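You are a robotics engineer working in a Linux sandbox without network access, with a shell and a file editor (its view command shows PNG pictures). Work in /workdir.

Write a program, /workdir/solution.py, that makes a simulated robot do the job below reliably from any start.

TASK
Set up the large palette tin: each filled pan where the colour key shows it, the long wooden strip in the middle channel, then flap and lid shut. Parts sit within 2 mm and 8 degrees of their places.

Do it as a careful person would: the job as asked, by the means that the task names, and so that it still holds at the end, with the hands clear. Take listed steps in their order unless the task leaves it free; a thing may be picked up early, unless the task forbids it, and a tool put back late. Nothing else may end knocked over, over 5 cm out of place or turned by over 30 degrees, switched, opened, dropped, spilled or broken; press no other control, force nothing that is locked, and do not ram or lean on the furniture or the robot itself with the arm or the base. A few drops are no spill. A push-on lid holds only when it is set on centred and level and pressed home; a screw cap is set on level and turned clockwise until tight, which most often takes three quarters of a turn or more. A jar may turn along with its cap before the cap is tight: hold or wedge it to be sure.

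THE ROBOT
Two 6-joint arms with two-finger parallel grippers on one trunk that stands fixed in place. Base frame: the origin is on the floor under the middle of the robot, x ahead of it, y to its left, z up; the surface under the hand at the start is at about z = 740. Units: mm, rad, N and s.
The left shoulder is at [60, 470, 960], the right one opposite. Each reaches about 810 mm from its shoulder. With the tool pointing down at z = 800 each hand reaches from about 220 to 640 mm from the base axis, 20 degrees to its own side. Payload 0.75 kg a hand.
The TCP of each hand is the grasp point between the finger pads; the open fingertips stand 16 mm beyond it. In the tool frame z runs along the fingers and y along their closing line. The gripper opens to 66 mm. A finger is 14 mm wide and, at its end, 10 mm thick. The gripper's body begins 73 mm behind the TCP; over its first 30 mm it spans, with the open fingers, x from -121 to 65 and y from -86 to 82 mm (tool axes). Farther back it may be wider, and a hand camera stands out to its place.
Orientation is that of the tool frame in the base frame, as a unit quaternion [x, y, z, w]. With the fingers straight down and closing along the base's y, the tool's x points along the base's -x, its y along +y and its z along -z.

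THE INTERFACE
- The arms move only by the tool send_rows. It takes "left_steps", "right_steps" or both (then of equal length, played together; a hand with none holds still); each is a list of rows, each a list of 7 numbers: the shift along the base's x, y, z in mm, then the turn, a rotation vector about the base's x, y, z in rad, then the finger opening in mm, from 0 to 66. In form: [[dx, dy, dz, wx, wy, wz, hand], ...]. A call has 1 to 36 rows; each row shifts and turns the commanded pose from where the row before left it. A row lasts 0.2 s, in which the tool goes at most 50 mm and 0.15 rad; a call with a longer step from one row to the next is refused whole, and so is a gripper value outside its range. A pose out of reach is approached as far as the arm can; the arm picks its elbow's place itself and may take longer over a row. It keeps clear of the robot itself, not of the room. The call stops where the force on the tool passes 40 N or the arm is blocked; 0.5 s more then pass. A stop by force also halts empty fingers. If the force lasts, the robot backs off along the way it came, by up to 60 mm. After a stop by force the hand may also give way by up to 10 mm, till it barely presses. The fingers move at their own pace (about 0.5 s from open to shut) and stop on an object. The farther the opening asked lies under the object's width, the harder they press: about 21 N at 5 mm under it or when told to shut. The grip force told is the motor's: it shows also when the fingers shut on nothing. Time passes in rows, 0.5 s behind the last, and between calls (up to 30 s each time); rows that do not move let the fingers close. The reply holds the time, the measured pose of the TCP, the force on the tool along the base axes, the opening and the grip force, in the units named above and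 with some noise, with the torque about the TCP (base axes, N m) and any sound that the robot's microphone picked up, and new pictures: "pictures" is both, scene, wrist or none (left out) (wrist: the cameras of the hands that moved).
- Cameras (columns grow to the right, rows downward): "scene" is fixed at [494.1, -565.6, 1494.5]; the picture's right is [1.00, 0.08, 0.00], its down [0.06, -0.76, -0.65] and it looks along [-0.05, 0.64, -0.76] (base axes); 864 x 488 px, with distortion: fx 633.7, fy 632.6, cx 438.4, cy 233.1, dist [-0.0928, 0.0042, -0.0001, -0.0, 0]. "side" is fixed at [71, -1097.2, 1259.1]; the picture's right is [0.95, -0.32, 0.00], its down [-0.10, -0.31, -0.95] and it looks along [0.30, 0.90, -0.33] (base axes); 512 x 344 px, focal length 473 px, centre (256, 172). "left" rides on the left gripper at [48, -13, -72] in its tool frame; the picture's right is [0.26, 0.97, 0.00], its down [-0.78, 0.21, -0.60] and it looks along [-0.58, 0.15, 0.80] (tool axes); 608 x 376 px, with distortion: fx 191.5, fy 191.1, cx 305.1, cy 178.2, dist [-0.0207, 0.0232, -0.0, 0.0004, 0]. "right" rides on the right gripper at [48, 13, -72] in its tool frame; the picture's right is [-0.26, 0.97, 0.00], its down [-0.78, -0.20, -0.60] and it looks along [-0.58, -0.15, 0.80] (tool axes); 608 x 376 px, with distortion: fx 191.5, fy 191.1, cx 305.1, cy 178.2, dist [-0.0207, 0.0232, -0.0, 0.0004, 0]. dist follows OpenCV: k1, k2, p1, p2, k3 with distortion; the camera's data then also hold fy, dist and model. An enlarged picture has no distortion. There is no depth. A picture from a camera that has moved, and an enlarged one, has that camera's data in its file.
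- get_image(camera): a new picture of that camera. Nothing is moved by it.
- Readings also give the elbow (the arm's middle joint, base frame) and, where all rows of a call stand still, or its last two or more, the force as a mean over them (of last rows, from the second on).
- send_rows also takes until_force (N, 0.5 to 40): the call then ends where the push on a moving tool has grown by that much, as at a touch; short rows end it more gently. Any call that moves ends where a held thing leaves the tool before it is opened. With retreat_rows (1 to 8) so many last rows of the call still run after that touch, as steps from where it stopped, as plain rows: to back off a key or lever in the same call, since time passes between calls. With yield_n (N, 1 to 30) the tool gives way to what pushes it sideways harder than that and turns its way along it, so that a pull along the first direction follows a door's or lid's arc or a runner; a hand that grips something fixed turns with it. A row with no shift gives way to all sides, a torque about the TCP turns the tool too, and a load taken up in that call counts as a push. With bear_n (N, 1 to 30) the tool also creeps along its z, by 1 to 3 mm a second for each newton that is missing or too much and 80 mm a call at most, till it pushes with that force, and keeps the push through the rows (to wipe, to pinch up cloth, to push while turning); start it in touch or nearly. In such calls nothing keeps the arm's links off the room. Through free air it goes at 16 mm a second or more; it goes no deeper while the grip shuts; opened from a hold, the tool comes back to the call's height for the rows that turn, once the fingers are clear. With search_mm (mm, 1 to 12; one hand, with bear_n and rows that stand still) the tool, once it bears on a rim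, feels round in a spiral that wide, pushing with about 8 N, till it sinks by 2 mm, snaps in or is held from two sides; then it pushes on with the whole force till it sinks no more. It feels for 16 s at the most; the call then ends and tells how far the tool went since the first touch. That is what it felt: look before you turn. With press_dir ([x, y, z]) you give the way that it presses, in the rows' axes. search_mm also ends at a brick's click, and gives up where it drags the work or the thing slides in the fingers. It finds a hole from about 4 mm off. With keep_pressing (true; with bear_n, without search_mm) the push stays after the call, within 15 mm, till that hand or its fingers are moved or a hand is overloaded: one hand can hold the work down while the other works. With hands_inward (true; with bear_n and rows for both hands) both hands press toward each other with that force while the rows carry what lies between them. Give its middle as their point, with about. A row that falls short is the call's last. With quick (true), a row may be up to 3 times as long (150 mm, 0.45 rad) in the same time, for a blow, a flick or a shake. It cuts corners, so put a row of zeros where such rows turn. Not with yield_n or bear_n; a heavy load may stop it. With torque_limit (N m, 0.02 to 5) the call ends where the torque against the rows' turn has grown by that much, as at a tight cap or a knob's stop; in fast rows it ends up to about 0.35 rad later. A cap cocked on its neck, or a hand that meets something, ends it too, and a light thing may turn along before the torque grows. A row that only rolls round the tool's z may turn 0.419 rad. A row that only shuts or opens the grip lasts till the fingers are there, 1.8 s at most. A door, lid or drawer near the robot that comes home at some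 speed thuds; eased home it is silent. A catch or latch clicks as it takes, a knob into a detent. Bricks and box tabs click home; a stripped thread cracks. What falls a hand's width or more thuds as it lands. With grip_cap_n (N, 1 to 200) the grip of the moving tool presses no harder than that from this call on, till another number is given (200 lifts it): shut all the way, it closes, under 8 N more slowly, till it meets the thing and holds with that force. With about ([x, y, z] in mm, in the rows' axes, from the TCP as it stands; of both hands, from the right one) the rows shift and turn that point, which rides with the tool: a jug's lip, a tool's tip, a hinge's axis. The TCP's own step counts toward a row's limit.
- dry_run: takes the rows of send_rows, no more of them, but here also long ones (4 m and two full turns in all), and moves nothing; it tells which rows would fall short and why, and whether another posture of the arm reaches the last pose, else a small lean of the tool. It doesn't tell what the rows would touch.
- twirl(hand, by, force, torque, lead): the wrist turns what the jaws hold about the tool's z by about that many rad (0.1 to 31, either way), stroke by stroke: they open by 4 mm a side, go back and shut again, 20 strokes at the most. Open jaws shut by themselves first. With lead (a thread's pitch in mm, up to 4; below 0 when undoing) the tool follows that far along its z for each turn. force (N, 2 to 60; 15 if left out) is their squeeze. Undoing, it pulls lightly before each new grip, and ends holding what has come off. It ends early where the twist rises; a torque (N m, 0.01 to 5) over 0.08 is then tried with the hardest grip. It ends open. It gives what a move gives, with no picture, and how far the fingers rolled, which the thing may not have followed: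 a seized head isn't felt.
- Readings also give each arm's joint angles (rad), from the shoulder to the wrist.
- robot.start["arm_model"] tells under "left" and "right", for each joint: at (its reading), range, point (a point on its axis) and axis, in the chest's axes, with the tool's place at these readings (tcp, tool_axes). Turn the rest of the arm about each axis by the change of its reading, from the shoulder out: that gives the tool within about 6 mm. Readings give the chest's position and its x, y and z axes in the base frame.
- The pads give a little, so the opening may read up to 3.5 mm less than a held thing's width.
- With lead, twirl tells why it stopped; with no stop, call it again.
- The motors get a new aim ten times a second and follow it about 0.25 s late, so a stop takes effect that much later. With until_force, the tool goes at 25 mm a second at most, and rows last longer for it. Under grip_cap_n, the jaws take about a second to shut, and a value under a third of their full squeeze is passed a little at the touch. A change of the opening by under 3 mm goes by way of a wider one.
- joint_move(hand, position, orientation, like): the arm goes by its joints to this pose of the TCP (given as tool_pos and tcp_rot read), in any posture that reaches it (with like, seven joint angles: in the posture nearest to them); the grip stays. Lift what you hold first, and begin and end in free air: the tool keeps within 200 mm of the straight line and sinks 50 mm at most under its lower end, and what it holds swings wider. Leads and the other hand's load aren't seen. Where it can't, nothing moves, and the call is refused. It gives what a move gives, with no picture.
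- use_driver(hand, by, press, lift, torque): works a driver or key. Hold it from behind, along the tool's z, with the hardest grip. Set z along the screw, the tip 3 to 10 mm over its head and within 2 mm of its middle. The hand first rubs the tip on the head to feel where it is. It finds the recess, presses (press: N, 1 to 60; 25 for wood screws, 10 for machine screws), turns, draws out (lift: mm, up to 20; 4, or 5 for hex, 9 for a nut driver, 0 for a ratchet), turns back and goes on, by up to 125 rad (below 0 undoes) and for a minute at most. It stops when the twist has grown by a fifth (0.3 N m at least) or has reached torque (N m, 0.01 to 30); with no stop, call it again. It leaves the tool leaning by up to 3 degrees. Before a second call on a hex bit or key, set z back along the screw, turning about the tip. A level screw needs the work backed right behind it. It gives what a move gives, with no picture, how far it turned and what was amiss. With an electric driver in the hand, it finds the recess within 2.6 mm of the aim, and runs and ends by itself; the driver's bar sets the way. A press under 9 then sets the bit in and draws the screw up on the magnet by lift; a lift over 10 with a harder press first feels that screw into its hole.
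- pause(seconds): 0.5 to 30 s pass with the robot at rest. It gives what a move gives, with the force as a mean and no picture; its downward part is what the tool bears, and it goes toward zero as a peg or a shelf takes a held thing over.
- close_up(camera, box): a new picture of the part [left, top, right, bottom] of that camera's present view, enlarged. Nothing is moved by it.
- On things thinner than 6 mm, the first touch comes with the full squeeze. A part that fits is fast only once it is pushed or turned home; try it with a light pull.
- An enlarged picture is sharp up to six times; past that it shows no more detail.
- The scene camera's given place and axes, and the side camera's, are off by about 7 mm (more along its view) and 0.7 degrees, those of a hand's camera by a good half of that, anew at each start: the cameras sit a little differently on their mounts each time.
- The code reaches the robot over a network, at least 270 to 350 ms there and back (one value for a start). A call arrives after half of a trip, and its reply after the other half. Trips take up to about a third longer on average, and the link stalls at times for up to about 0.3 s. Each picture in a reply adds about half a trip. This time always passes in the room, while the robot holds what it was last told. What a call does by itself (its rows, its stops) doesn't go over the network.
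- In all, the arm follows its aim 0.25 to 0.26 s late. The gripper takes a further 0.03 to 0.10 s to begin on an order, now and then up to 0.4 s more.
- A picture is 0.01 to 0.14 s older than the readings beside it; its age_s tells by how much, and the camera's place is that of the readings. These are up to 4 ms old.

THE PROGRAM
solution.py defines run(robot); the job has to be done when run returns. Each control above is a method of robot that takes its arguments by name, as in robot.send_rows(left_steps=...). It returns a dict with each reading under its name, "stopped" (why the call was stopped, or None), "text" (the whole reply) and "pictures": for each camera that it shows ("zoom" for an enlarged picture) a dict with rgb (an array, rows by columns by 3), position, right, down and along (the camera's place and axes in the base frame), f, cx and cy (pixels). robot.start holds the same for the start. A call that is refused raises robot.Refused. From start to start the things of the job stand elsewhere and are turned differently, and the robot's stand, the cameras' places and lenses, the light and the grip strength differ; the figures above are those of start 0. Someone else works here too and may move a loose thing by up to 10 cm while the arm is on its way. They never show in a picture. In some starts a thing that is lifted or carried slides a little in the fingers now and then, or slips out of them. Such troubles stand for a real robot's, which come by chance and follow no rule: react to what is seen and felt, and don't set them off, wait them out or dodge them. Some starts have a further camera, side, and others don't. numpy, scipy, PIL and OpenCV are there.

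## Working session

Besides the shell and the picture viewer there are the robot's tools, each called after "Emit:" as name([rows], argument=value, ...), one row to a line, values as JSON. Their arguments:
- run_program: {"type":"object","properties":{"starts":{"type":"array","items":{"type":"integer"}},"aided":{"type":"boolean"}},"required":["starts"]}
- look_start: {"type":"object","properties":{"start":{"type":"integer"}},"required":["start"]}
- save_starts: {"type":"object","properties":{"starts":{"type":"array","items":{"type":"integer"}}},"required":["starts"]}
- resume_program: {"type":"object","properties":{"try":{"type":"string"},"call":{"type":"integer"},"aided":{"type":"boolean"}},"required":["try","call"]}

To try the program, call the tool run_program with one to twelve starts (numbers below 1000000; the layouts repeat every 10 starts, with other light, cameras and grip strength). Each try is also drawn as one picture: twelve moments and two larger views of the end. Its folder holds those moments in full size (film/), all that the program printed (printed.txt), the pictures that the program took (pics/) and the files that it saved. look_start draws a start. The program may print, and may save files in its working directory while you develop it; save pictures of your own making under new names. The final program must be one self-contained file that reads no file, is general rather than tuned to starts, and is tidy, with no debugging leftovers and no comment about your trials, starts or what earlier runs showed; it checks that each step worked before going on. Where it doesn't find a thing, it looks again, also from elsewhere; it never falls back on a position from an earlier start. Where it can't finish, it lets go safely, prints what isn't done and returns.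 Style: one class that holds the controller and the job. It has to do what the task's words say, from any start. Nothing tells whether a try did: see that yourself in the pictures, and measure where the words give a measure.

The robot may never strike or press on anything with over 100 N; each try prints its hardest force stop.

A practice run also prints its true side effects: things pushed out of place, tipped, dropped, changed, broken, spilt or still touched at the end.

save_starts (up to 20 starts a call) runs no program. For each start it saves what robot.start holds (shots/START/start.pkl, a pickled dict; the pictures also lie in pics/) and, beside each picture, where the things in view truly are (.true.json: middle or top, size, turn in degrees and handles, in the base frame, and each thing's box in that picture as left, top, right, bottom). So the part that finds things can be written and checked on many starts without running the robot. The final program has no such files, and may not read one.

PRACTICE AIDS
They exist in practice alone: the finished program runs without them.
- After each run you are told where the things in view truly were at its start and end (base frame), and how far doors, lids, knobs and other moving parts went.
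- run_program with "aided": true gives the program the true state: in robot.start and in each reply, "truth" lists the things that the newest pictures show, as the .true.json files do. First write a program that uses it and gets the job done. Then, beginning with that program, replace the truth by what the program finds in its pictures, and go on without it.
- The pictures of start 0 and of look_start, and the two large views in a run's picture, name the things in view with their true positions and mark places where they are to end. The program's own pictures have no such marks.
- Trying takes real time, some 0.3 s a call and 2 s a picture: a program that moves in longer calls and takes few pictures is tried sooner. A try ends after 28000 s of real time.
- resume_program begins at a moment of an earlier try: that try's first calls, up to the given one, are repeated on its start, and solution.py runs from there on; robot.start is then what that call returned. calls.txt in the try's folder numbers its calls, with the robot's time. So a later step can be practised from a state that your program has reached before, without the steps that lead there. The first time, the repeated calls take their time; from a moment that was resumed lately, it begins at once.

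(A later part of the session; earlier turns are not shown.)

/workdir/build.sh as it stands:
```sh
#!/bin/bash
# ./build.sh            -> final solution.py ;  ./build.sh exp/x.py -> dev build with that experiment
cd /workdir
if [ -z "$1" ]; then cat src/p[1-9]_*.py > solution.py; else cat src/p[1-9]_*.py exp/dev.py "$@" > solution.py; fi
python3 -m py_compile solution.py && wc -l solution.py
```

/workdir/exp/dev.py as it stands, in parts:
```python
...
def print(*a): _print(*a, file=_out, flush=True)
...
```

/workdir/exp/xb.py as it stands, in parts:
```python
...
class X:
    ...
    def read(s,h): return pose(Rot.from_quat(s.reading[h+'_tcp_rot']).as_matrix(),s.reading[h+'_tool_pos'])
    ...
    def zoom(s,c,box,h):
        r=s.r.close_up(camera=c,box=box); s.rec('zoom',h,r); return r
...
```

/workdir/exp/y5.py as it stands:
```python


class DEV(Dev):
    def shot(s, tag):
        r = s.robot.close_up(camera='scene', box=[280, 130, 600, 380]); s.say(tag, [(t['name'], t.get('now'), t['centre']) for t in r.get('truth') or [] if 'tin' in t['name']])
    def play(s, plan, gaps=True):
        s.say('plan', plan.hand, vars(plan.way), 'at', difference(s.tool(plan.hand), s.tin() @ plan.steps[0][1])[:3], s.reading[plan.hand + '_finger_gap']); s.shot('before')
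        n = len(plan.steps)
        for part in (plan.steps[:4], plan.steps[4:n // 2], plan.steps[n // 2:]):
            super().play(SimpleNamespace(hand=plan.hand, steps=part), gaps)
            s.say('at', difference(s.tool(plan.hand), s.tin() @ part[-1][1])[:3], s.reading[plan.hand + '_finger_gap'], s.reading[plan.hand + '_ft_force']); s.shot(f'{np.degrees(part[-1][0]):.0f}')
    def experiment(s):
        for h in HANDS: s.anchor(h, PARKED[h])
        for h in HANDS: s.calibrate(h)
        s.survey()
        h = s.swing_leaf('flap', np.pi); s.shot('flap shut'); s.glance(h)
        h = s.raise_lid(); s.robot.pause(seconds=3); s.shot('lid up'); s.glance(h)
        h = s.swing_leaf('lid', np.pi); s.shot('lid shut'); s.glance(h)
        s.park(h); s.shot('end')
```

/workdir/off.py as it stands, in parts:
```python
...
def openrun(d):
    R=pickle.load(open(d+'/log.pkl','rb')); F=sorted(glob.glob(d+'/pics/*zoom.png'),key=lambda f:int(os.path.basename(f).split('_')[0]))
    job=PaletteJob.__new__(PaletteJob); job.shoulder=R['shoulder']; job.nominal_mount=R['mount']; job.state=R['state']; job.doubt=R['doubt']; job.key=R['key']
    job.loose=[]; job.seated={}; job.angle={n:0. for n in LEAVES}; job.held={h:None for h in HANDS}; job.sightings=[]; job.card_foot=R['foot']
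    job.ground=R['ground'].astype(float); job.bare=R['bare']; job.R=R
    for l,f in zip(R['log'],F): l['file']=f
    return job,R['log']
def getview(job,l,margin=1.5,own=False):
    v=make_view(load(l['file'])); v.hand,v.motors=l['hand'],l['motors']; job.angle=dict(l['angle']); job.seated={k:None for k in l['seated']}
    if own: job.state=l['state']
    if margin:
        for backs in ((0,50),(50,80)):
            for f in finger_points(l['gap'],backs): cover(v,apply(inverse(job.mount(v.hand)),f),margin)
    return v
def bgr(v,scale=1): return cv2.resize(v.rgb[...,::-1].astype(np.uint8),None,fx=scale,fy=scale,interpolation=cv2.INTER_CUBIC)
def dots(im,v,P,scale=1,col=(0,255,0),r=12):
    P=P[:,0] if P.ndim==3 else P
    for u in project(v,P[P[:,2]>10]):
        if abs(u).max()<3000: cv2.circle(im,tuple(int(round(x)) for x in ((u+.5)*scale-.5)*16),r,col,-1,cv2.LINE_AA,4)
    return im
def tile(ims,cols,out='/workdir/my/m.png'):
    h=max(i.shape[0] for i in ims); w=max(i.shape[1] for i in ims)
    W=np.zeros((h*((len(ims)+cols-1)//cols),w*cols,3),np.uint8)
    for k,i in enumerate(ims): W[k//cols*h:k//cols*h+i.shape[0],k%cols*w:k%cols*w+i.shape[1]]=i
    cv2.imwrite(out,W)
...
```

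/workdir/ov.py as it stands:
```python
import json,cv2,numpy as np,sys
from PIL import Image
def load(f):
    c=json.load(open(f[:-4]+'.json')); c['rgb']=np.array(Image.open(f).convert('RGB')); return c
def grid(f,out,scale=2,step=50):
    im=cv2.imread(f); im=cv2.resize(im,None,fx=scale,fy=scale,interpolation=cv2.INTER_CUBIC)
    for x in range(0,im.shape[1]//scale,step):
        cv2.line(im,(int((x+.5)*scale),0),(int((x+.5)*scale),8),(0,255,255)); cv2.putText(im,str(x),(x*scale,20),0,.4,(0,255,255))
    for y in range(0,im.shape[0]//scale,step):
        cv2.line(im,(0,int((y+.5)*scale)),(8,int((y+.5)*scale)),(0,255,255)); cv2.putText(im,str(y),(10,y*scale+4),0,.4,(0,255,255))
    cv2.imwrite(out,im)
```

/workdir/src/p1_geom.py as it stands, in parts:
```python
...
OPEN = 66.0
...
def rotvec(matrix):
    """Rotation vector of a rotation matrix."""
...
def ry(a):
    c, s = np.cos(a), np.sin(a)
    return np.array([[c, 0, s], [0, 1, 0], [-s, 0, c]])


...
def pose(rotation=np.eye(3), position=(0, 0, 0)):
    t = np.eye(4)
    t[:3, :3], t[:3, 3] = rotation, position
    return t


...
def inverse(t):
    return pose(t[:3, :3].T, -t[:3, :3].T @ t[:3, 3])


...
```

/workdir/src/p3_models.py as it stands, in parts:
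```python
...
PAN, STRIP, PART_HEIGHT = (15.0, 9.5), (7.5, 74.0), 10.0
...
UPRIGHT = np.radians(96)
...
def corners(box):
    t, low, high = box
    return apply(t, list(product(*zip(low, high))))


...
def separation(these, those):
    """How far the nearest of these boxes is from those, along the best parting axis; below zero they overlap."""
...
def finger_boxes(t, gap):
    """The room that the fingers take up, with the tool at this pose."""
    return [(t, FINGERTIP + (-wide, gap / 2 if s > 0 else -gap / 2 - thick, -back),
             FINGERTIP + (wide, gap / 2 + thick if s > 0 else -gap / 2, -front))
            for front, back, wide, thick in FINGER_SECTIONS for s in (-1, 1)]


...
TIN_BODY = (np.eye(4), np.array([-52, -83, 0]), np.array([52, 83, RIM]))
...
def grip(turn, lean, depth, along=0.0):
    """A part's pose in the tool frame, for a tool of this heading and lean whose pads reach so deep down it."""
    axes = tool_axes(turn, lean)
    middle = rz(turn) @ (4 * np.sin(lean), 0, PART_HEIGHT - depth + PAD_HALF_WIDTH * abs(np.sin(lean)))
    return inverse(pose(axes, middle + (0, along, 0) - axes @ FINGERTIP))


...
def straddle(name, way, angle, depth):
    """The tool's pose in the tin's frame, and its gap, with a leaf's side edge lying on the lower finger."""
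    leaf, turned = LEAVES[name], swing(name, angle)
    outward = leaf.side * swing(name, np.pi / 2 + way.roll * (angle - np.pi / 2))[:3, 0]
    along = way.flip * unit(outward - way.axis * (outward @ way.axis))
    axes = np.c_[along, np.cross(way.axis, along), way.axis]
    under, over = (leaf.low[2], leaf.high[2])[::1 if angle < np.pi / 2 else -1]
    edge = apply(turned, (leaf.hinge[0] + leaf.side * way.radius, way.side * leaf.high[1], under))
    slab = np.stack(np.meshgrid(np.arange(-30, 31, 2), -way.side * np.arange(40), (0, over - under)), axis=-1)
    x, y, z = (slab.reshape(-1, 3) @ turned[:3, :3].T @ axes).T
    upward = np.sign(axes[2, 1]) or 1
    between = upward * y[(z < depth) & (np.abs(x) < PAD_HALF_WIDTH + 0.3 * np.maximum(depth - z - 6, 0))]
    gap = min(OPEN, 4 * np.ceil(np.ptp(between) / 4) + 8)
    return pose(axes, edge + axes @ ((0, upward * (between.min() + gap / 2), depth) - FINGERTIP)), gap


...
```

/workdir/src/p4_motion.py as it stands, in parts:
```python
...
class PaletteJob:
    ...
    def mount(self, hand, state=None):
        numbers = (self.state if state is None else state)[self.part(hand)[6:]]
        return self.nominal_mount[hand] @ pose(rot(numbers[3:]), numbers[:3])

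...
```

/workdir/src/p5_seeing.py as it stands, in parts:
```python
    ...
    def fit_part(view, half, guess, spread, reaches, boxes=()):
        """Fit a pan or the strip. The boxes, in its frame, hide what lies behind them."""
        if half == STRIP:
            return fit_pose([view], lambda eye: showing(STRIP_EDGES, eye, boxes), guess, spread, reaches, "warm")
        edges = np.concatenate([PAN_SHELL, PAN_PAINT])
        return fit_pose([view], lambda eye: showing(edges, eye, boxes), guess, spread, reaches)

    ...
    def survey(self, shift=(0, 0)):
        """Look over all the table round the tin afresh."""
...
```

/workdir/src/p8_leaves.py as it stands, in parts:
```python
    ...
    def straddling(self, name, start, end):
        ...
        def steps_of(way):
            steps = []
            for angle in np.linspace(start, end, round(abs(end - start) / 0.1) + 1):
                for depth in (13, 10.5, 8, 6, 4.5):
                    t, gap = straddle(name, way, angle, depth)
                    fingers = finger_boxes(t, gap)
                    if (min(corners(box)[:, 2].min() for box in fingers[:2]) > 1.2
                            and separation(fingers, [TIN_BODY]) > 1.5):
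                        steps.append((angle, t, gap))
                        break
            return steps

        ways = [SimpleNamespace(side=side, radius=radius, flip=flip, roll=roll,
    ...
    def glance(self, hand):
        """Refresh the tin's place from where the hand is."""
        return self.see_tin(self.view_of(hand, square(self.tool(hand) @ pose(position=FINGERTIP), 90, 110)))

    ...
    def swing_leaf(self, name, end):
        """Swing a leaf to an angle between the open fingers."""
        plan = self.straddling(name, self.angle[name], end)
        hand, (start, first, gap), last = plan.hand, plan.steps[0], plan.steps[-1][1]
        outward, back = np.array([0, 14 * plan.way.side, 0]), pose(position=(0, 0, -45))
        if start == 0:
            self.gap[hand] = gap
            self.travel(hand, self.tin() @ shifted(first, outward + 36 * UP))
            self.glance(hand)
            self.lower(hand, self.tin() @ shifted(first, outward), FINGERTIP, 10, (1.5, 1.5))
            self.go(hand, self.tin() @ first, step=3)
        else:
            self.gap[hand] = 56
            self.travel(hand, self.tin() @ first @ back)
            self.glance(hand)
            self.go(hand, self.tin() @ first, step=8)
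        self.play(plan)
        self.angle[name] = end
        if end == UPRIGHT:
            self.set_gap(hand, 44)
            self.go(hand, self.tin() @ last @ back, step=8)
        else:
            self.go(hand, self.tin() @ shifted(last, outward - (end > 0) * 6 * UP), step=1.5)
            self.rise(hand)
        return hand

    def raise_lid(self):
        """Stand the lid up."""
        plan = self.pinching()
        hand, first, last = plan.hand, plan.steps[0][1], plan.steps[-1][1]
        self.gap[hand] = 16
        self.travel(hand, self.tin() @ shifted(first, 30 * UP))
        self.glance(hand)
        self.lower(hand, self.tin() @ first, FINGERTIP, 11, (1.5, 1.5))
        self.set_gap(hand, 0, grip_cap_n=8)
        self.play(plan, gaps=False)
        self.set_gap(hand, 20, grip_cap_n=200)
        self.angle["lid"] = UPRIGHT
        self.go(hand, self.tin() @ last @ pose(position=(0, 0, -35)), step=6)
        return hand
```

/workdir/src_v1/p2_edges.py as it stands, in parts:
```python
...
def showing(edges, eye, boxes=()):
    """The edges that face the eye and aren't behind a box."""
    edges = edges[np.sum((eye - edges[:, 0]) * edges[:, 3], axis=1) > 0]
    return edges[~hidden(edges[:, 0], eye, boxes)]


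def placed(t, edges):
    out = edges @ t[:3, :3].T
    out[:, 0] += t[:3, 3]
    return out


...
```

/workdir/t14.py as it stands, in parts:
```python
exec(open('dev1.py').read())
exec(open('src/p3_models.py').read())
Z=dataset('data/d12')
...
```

View /workdir/runs/019_start0/film.png

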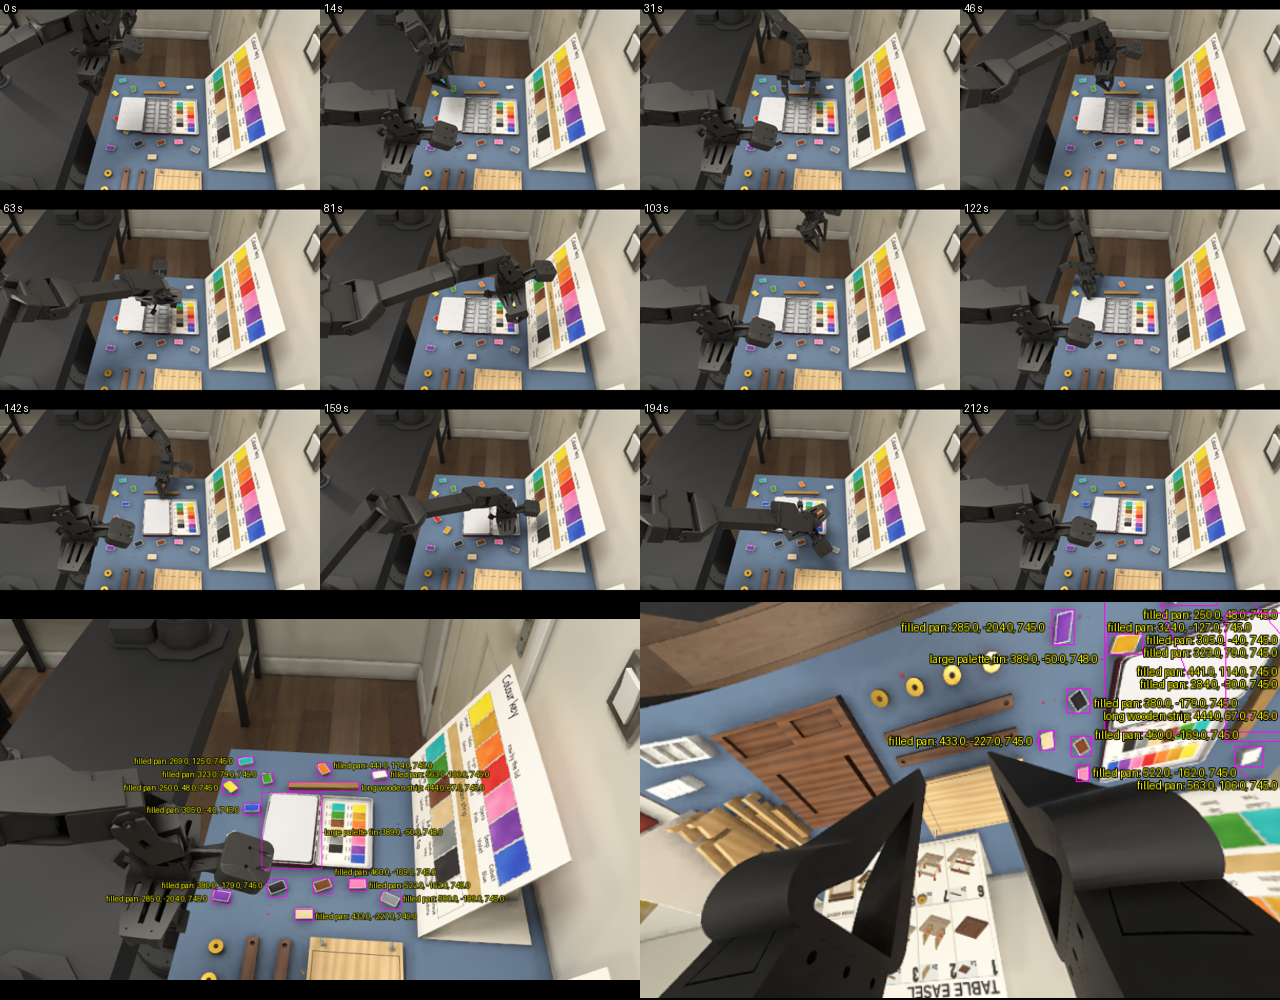

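```bash
cd /workdir && cat runs/019_start0/calls.txt | sed -n 50,82p | cut -c1-150; ls runs/019_start0/pics/*zoom.png | tail -22 | xargs -n1 basename | tr '\n' ' '; python3 - <<'E'
import glob,json,cv2,numpy as np
F=[f for f in sorted(glob.glob('/workdir/runs/019_start0/pics/*zoom.png'))]
S=[f for f in F if abs(json.load(open(f[:-3]+'json'))['position'][2]-1494)<30]
print(S)
ims=[cv2.resize(cv2.imread(f),None,fx=.5,fy=.5,interpolation=cv2.INTER_AREA) for f in S[:10]]
h,w=ims[0].shape[:2]; W=np.zeros((h*4,w*3,3),np.uint8)
for k,i in enumerate(ims): W[k//3*h:k//3*h+h,k%3*w:k%3*w+w]=i
cv2.imwrite('/workdir/my/m.png',W)
E
```

```text
50 119.8 s send_rows
51 121.9 s send_rows
52 124.1 s send_rows
53 124.5 s close_up
54 127.1 s send_rows
55 127.5 s close_up
56 132.0 s send_rows
57 132.3 s close_up
58 138.0 s send_rows
59 138.4 s close_up
60 141.8 s send_rows
61 143.5 s send_rows
62 144.9 s send_rows
63 145.4 s close_up
64 145.9 s close_up
65 150.5 s send_rows
66 154.7 s send_rows
67 155.2 s close_up
68 156.6 s send_rows
69 159.1 s send_rows
70 161.3 s send_rows
71 163.5 s send_rows
72 163.8 s close_up
73 166.4 s send_rows
74 166.7 s close_up
75 169.3 s send_rows
76 169.7 s close_up
77 173.2 s send_rows
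78 173.5 s close_up
79 175.1 s send_rows
80 177.6 s send_rows
81 181.5 s pause
82 181.9 s close_up
063_zoom.png 069_zoom.png 071_zoom.png 074_zoom.png 076_zoom.png 081_zoom.png 082_zoom.png 086_zoom.png 092_zoom.png 094_zoom.png 097_zoom.png 099_zoom.png 104_zoom.png 105_zoom.png 107_zoom.png 109_zoom.png 112_zoom.png 114_zoom.png 116_zoom.png 121_zoom.png 122_zoom.png 124_zoom.png ['/workdir/runs/019_start0/pics/069_zoom.png', '/workdir/runs/019_start0/pics/071_zoom.png', '/workdir/runs/019_start0/pics/074_zoom.png', '/workdir/runs/019_start0/pics/076_zoom.png', '/workdir/runs/019_start0/pics/081_zoom.png', '/workdir/runs/019_start0/pics/092_zoom.png', '/workdir/runs/019_start0/pics/094_zoom.png', '/workdir/runs/019_start0/pics/097_zoom.png', '/workdir/runs/019_start0/pics/099_zoom.png', '/workdir/runs/019_start0/pics/104_zoom.png', '/workdir/runs/019_start0/pics/109_zoom.png', '/workdir/runs/019_start0/pics/112_zoom.png', '/workdir/runs/019_start0/pics/114_zoom.png', '/workdir/runs/019_start0/pics/116_zoom.png', '/workdir/runs/019_start0/pics/121_zoom.png', '/workdir/runs/019_start0/pics/124_zoom.png']
```

View /workdir/my/m.png

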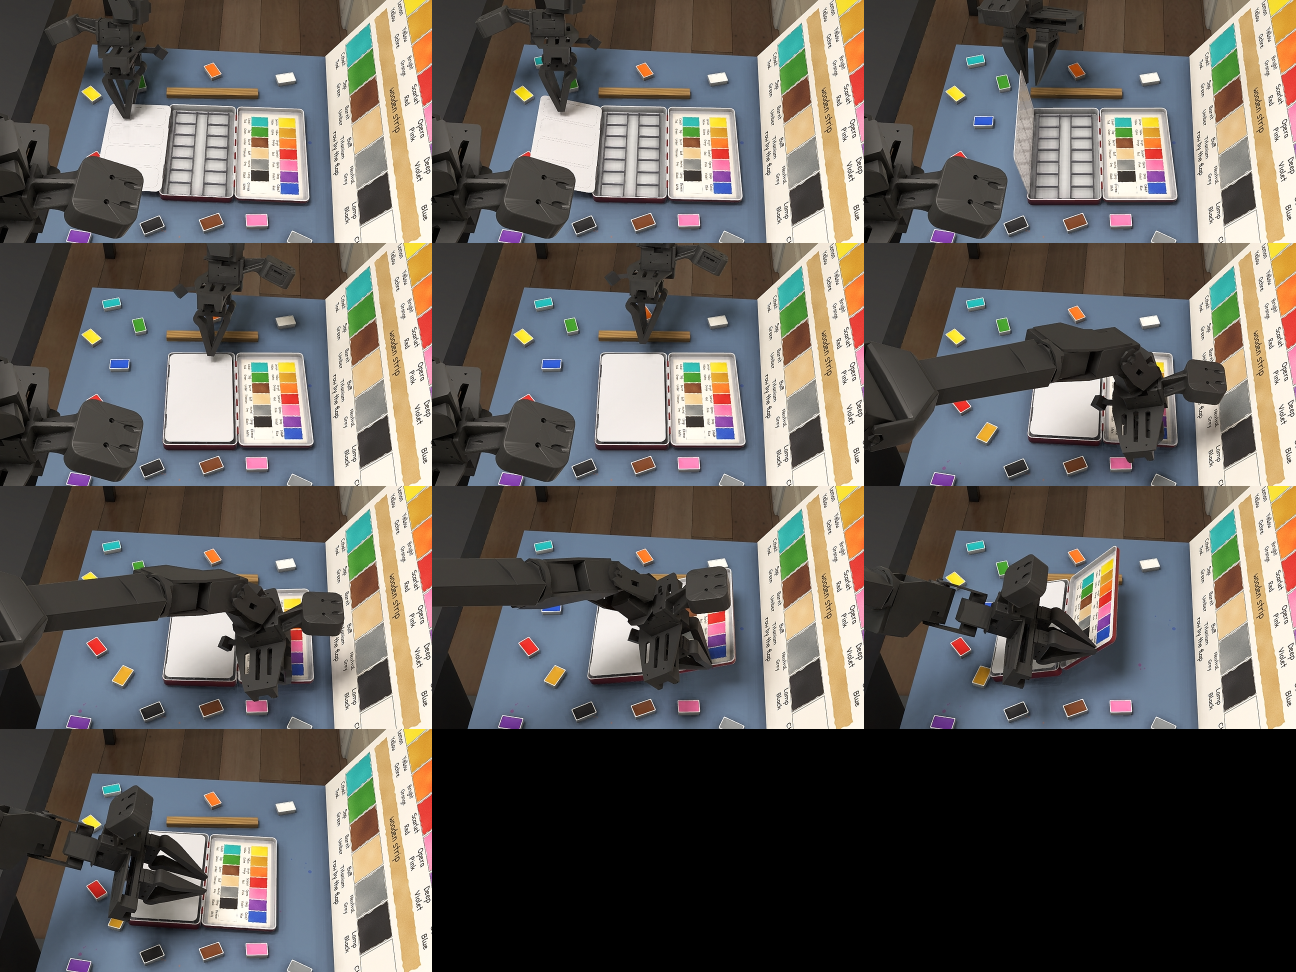

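```bash
cd /workdir
python3 - <<'E'
def sub(f,a,b):
    s=open(f).read(); assert s.count(a)==1,(f,a,s.count(a)); open(f,'w').write(s.replace(a,b))
sub('src/p8_leaves.py','''            steps = []
            for angle in np.linspace(start, end, round(abs(end - start) / 0.1) + 1):
                for depth in (13, 10.5, 8, 6, 4.5):
                    t, gap = straddle(name, way, angle, depth)
                    fingers = finger_boxes(t, gap)
                    if (min(corners(box)[:, 2].min() for box in fingers[:2]) > 1.2
                            and separation(fingers, [TIN_BODY]) > 1.5):
                        steps.append((angle, t, gap))
                        break
            return steps
''','''            steps, depth = [], 26.0
            for angle in np.linspace(start, end, round(abs(end - start) / 0.1) + 1):
                while depth > 5:
                    t, gap = straddle(name, way, angle, depth)
                    fingers = finger_boxes(t, gap)
                    if (gap <= OPEN and min(corners(box)[:, 2].min() for box in fingers[:2]) > 1.2
                            and separation(fingers, [TIN_BODY]) > 1.5):
                        steps.append((angle, t, gap))
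                        break
                    depth -= 1.2
            return steps
''')
sub('src/p3_models.py','gap = min(OPEN, 4 * np.ceil(np.ptp(between) / 4) + 8)','gap = 4 * np.ceil(np.ptp(between) / 4) + 6')
sub('src/p8_leaves.py','pose(position=(0, 0, -45))','pose(position=(0, 0, -58))')
sub('src/p8_leaves.py','grip_cap_n=8','grip_cap_n=self.cap')
sub('exp/y5.py','''        s.survey()
        h = s.swing_leaf('flap', np.pi); s.shot('flap shut'); s.glance(h)
''','''        s.cap = 2
        h = s.swing_leaf('flap', UPRIGHT); s.shot('flap up'); s.glance(h)
        h = s.swing_leaf('flap', np.pi); s.shot('flap shut'); s.glance(h)
''')
sub('exp/y5.py','''s.reading[plan.hand + '_finger_gap'], s.reading[plan.hand + '_ft_force'])''','''s.reading[plan.hand + '_finger_gap'], s.reading[plan.hand + '_finger_force'])''')
E
cat > sc.py <<'E'
# montage of the scene-camera zooms of a run: python3 sc.py RUN first last [scale cols]
import glob,json,cv2,sys,numpy as np
d=glob.glob('/workdir/runs/'+sys.argv[1]+'*')[0]; a,b=int(sys.argv[2]),int(sys.argv[3]); sc=float(sys.argv[4]) if len(sys.argv)>4 else .4; c=int(sys.argv[5]) if len(sys.argv)>5 else 3
F=sorted(glob.glob(d+'/pics/*zoom.png'),key=lambda f:int(f.split('/')[-1].split('_')[0]))
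S=[f for f in F if json.load(open(f[:-3]+'json'))['position'][2]>1400]; print(len(S))
ims=[cv2.resize(cv2.imread(f),None,fx=sc,fy=sc,interpolation=cv2.INTER_AREA) for f in S[a:b]]
h,w=ims[0].shape[:2]; W=np.zeros((h*((len(ims)+c-1)//c),w*c,3),np.uint8)
for k,i in enumerate(ims): W[k//c*h:k//c*h+h,k%c*w:k%c*w+w]=i
cv2.imwrite('/workdir/my/m.png',W)
E
./build.sh exp/y5.py
```

```text
1508 solution.py
```

Emit:
run_program(starts=[0], aided=true)

```text
start 0: the program ran to its end; ended at 200 s after 100 calls; force stops 0; side effects: none; picture: runs/020_start0/film.png
truly, at the start (base frame, mm): large palette tin middle [434.0, -51.0, 748.0], turned -89.0 degrees; filled pan middle [250.0, 48.0, 745.0], turned 48.0 degrees; filled pan middle [331.0, -127.0, 745.0], turned 157.0 degrees; filled pan middle [441.0, 114.0, 745.0], turned -149.0 degrees; filled pan middle [284.0, -80.0, 745.0], turned 42.0 degrees; filled pan middle [522.0, -162.0, 745.0], turned -85.0 degrees; filled pan middle [285.0, -204.0, 745.0], turned 85.0 degrees; filled pan middle [269.0, 125.0, 745.0], turned -70.0 degrees; filled pan middle [323.0, 79.0, 745.0], turned -160.0 degrees; filled pan middle [460.0, -169.0, 745.0], turned -65.0 degrees; filled pan middle [433.0, -227.0, 745.0], turned 94.0 degrees; filled pan middle [580.0, -189.0, 745.0], turned 66.0 degrees; filled pan middle [380.0, -179.0, 745.0], turned -61.0 degrees; filled pan middle [563.0, 106.0, 745.0], turned 106.0 degrees; long wooden strip middle [444.0, 67.0, 745.0], turned 3.0 degrees; large tin flap middle [337.0, -54.0, 757.0], turned to 180.0 degrees (shut 0.0, open 180.0)
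truly, at the end (base frame, mm): large palette tin middle [430.0, -48.0, 748.0], turned -92.0 degrees; filled pan middle [250.0, 48.0, 745.0], turned 48.0 degrees; filled pan middle [337.0, -112.0, 745.0], turned 155.0 degrees; filled pan middle [441.0, 114.0, 745.0], turned -149.0 degrees; filled pan middle [284.0, -80.0, 745.0], turned 42.0 degrees; filled pan middle [523.0, -217.0, 745.0], turned -85.0 degrees; filled pan middle [285.0, -204.0, 745.0], turned 85.0 degrees; filled pan middle [269.0, 125.0, 745.0], turned -70.0 degrees; filled pan middle [323.0, 79.0, 745.0], turned -160.0 degrees; filled pan middle [460.0, -169.0, 745.0], turned -65.0 degrees; filled pan middle [433.0, -227.0, 745.0], turned 94.0 degrees; filled pan middle [580.0, -189.0, 745.0], turned 66.0 degrees; filled pan middle [380.0, -179.0, 745.0], turned -61.0 degrees; filled pan middle [563.0, 106.0, 745.0], turned 106.0 degrees; long wooden strip middle [444.0, 67.0, 745.0], turned 3.0 degrees; thumb nut middle [295.0, -353.0, 746.0], turned -90.0 degrees
truly, parts that move: large tin flap turns from 0 (shut) to 180 (open) degrees: 180 at the start, 163.7 to 180 on the way, 180 at the end; large tin lid turns from 0 (shut) to 180 (open) degrees: 180 at the start, 0.9 to 180 on the way, 0.9 at the end
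```

```bash
cd /workdir && cat runs/020_start0/dev.txt | sed 's/large palette //; s/large tin //' | cut -c1-170; python3 sc.py 020 9 21 .36 4
```

```text
[78s #35] plan right {'side': -1, 'radius': 70, 'flip': 1, 'roll': 1, 'axis': array([ 0. ,  0.5, -0.9]), 'cost': 0.3999999999999999} at [3.4 0.8 0.6] 26.0
[78s #36] before [('tin', None, [434.0, -51.0, 748.0]), ('flap', 180.0, [337.0, -53.0, 757.0])]
[81s #37] at [0.6 2.1 3.2] 30.5 1.1
[81s #38] 17 [('tin', None, [433.0, -49.0, 748.0]), ('flap', 163.7, [338.0, -49.0, 771.0])]
[84s #39] at [1.  1.1 3.2] 22.5 0.1
[84s #40] 45 [('tin', None, [434.0, -47.0, 748.0]), ('flap', 180.0, [337.0, -44.0, 757.0])]
[89s #41] at [-0.3  0.  -0.2] 10.3 0.0
[89s #42] 96 [('tin', None, [434.0, -47.0, 748.0]), ('flap', 180.0, [337.0, -44.0, 757.0])]
[94s #45] flap up [('tin', None, [434.0, -47.0, 748.0]), ('flap', 180.0, [337.0, -44.0, 757.0])]
[108s #50] plan left {'side': 1, 'radius': 70, 'flip': -1, 'roll': 1, 'axis': array([ 0. , -0.6, -0.8]), 'cost': 0.0} at [0.1 0.9 1.3] 56.0
[108s #51] before [('tin', None, [434.0, -47.0, 748.0]), ('flap', 180.0, [337.0, -44.0, 757.0])]
[111s #52] at [0.5 1.1 0.2] 22.2 0.0
[111s #53] 113 [('tin', None, [434.0, -47.0, 748.0]), ('flap', 180.0, [337.0, -44.0, 757.0])]
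[114s #54] at [ 0.7  1.5 -0.4] 30.3 0.1
[114s #55] 130 [('tin', None, [434.0, -47.0, 748.0]), ('flap', 180.0, [337.0, -44.0, 757.0])]
[117s #56] at [1.  0.5 1.3] 17.7 0.1
[117s #57] 169 [('tin', None, [434.0, -47.0, 748.0]), ('lid', 180.0, [540.0, -49.0, 749.0])]
[124s #61] flap shut [('tin', None, [434.0, -47.0, 748.0]), ('lid', 180.0, [540.0, -49.0, 749.0])]
[145s #70] plan right {'side': -1, 'radius': 80, 'heading': 0, 'first': 0.3, 'last': 1.15, 'lean': 0, 'cost': 0.39999999999999997} at [-1.2  0.7 -1.5] 2.4
[145s #71] before [('tin', None, [434.0, -46.0, 748.0]), ('lid', 180.0, [540.0, -49.0, 749.0])]
[148s #72] at [-1.2 -1.8 -7.8] 2.0 1.2
[148s #73] 17 [('tin', None, [434.0, -47.0, 748.0]), ('lid', 168.4, [541.0, -51.0, 760.0])]
[151s #74] at [-1.3 -2.1 -4.2] 2.0 1.9
[151s #75] 45 [('tin', None, [434.0, -47.0, 748.0]), ('lid', 138.5, [531.0, -51.0, 786.0])]
[155s #76] at [ 0.4 -0.1 -1.2] 1.9 1.6
[155s #77] 96 [('tin', None, [434.0, -46.0, 748.0]), ('lid', 87.6, [492.0, -49.0, 810.0])]
[160s #81] lid up [('tin', None, [434.0, -46.0, 748.0]), ('lid', 87.5, [492.0, -49.0, 810.0])]
[178s #86] plan left {'side': 1, 'radius': 82, 'flip': 1, 'roll': 1, 'axis': array([ 0. , -0.6, -0.8]), 'cost': 0.3} at [-1.1  0.3 -1.2] 55.7
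[178s #87] before [('tin', None, [434.0, -46.0, 748.0]), ('lid', 87.5, [492.0, -49.0, 810.0])]
[181s #88] at [-0.7 -0.6  1.4] 30.5 0.0
[181s #89] 113 [('tin', None, [434.0, -46.0, 748.0]), ('lid', 71.5, [477.0, -48.0, 809.0])]
[184s #90] at [-0.   0.4  1.3] 42.0 0.1
[184s #91] 130 [('tin', None, [434.0, -46.0, 748.0]), ('lid', 50.1, [459.0, -47.0, 802.0])]
[187s #92] at [0.3 1.2 2.4] 38.4 0.5
[187s #93] 169 [('tin', None, [430.0, -48.0, 748.0]), ('lid', 10.9, [432.0, -48.0, 774.0])]
[194s #97] lid shut [('tin', None, [430.0, -48.0, 748.0]), ('lid', 0.9, [430.0, -48.0, 764.0])]
[200s #100] end [('tin', None, [430.0, -48.0, 748.0])]
21
```

```bash
cd /workdir
cat > t19.py <<'E'
exec(open('off.py').read())
job,L=openrun('runs/018_start0')
H=[l for l in L if l['held'] and np.linalg.norm(l['points'][0]-l['points'][3])<60]
print(len(H)); ims=[]
for k,l in enumerate(H):
    v=getview(job,l,own=True); h=l['hand']; m=job.mount(h); hold=l['held']['hold']
    fits=[job.fit_part(v,PAN,inverse(m)@hold@pose(position=(0,y,z)),(1,2,2,.08,.03,.03),(2.5,1.5,.8,.4)) for y,z in ((0,0),(2,0),(-2,0),(0,-2))]
    f=max(fits,key=lambda f:f.count); d=inverse(hold)@m@f.pose
    print(k,round(f.share,2),f.count,d[:3,3],rotvec(d)*57.3,f.doubt[:3])
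    if k in (0,2,3,7,8,12):
        im=bgr(v); im[v.free==0]//=2; E=showing(np.concatenate([PAN_SHELL,PAN_PAINT]),inverse(f.pose)[:3,3]); ims.append(cv2.resize(dots(im,v,placed(f.pose,E),r=20),None,fx=.7,fy=.7,interpolation=cv2.INTER_AREA))
tile(ims,3)
E
python3 t19.py
```

```text
16
0 0.66 29 [-0.12  0.33 -1.11] [-0.14  1.13 -0.64] [0.46 0.23 0.6 ]
1 0.67 28 [0.63 0.37 1.09] [ 0.24  1.17 -0.04] [0.71 0.29 0.9 ]
2 0.44 23 [-0.38 -0.52 -1.94] [-2.25 -0.47 -0.74] [0.64 0.33 1.02]
3 0.42 20 [ 0.18 -0.04 -1.11] [-1.11  0.03 -0.6 ] [0.67 0.33 1.03]
4 0.48 25 [-0.7   0.27 -1.51] [-0.39 -0.68  0.08] [0.45 0.7  0.88]
5 0.72 34 [ 0.36  0.21 -0.15] [-0.42  0.94 -0.35] [0.43 0.22 0.57]
6 0.72 34 [ 0.23  0.25 -1.17] [-0.01  1.24 -0.86] [0.41 0.21 0.55]
7 0.24 13 [ 0.46  0.79 -0.13] [ 2.48 -0.14 -0.65] [0.5  0.54 1.03]
8 0.47 27 [-0.73  1.03 -2.12] [ 2.64 -0.63  0.61] [0.43 0.62 0.95]
9 0.63 29 [0.2  0.18 0.19] [-0.41  0.57 -0.52] [0.39 0.21 0.52]
10 0.72 33 [0.39 0.18 0.36] [-0.73  1.18  0.32] [0.69 0.27 0.89]
11 0.68 34 [-0.43  0.16 -0.42] [-0.75  0.94  0.06] [0.32 0.2  0.44]
12 0.24 12 [-0.43 -1.33 -0.86] [-0.12 -0.01 -0.38] [0.68 0.69 0.91]
13 0.58 26 [0.37 0.08 0.4 ] [-0.67  0.97 -0.53] [0.7  0.27 0.9 ]
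14 0.64 28 [ 0.29  0.2  -0.19] [ 0.06  0.62 -1.2 ] [0.61 0.26 0.8 ]
15 0.69 34 [-0.71  0.22 -0.43] [-0.4   0.84 -0.13] [0.35 0.21 0.48]
```

View /workdir/my/m.png

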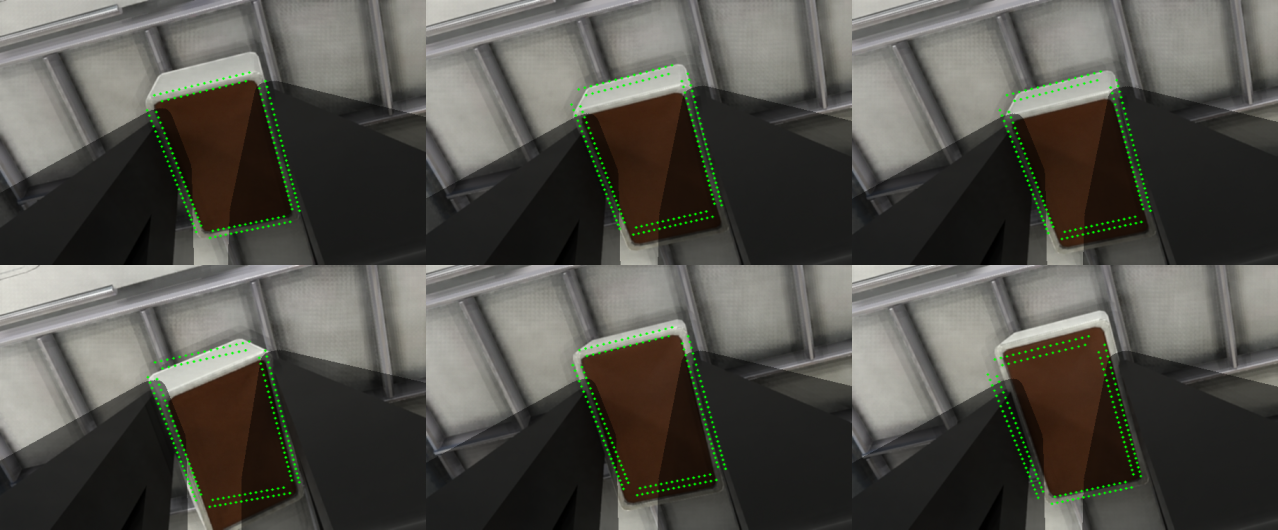

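```bash
cd /workdir && cat > t19.py <<'E'
exec(open('off.py').read())
import time
job,L=openrun('runs/018_start0')
H=[l for l in L if l['held'] and np.linalg.norm(l['points'][0]-l['points'][3])<60]
print(len(H)); ims=[]
for k,l in enumerate(H):
    v=getview(job,l,0,own=True); h=l['hand']; m=job.mount(h); hold=grip(0,0,3.5); t0=time.time()
    piv=pose(position=(0,0,8))
    fits=[job.fit_part(v,PAN,inverse(m)@hold@piv@pose(ry(a),(x,0,0))@inverse(piv),(3,1,2,.08,.2,.04),(2.5,1.5,.8,.4)) for a in (0,.2,-.2) for x in (0,3,-3)]
    f=max(fits,key=lambda f:f.count); d=inverse(hold)@m@f.pose
    print(k,round(f.share,2),f.count,d[:3,3],rotvec(d)*57.3,f.doubt[:3],np.round(f.doubt[3:]*57.3,1),round(time.time()-t0,2))
    if k in (0,2,3,7,8,12):
        im=bgr(v); im[v.free==0]//=2; E=showing(np.concatenate([PAN_SHELL,PAN_PAINT]),inverse(f.pose)[:3,3]); ims.append(cv2.resize(dots(im,v,placed(f.pose,E),r=20),None,fx=.7,fy=.7,interpolation=cv2.INTER_AREA))
tile(ims,3)
E
python3 t19.py
```

```text
16
0 0.65 106 [ 1.31  0.03 -1.38] [ 0.24  0.04 -0.46] [0.18 0.14 0.25] [0.6 0.3 0.1] 0.1
1 0.78 128 [ 1.6   0.07 -0.15] [ 0.14 -0.1  -0.16] [0.17 0.13 0.22] [0.6 0.2 0.1] 0.08
2 0.74 122 [ 2.14  0.12 -0.17] [ 0.48 -0.46  0.44] [0.17 0.13 0.23] [0.6 0.3 0.1] 0.08
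3 0.71 116 [ 3.64  0.19 -0.84] [ 0.93 -0.69  0.1 ] [0.19 0.14 0.25] [0.6 0.3 0.1] 0.08
4 0.71 117 [0.51 1.19 1.27] [  4.92 -15.18   1.81] [0.19 0.21 0.34] [0.8 0.7 0.2] 0.08
5 0.75 123 [ 1.04  0.05 -1.01] [ 0.16 -0.01 -0.21] [0.17 0.12 0.22] [0.5 0.2 0.1] 0.08
6 0.71 117 [ 0.88  0.09 -2.01] [ 0.5   0.33 -0.77] [0.16 0.11 0.21] [0.5 0.2 0.1] 0.08
7 0.48 77 [4.01 0.42 1.03] [-3.19 -2.5  -0.95] [0.31 0.34 0.36] [2.  0.7 0.2] 0.08
8 0.71 116 [0.89 1.19 0.22] [  4.76 -15.34   0.62] [0.16 0.19 0.31] [0.7 0.6 0.2] 0.08
9 0.73 119 [ 0.99 -0.05 -0.82] [-0.08 -0.51 -0.36] [0.18 0.16 0.26] [0.7 0.3 0.1] 0.08
10 0.77 126 [ 1.46 -0.12 -1.01] [-0.76 -0.26  0.19] [0.17 0.13 0.23] [0.6 0.3 0.1] 0.08
11 0.69 113 [ 0.36 -0.01 -1.4 ] [ 0.06 -0.21  0.26] [0.18 0.13 0.24] [0.6 0.3 0.1] 0.08
12 0.63 104 [ 0.16  0.37 -1.33] [  1.55 -10.36   0.21] [0.16 0.16 0.28] [0.7 0.4 0.1] 0.07
13 0.74 121 [ 0.97 -0.08 -0.37] [-0.63  0.15 -0.59] [0.16 0.12 0.2 ] [0.6 0.2 0.1] 0.08
14 0.72 118 [ 0.89  0.06 -0.95] [ 0.3  -0.21 -1.21] [0.16 0.13 0.22] [0.6 0.2 0.1] 0.07
15 0.6 98 [-0.16  0.28 -1.01] [ 1.33 -0.1   0.07] [0.19 0.16 0.28] [0.7 0.3 0.1] 0.05
```

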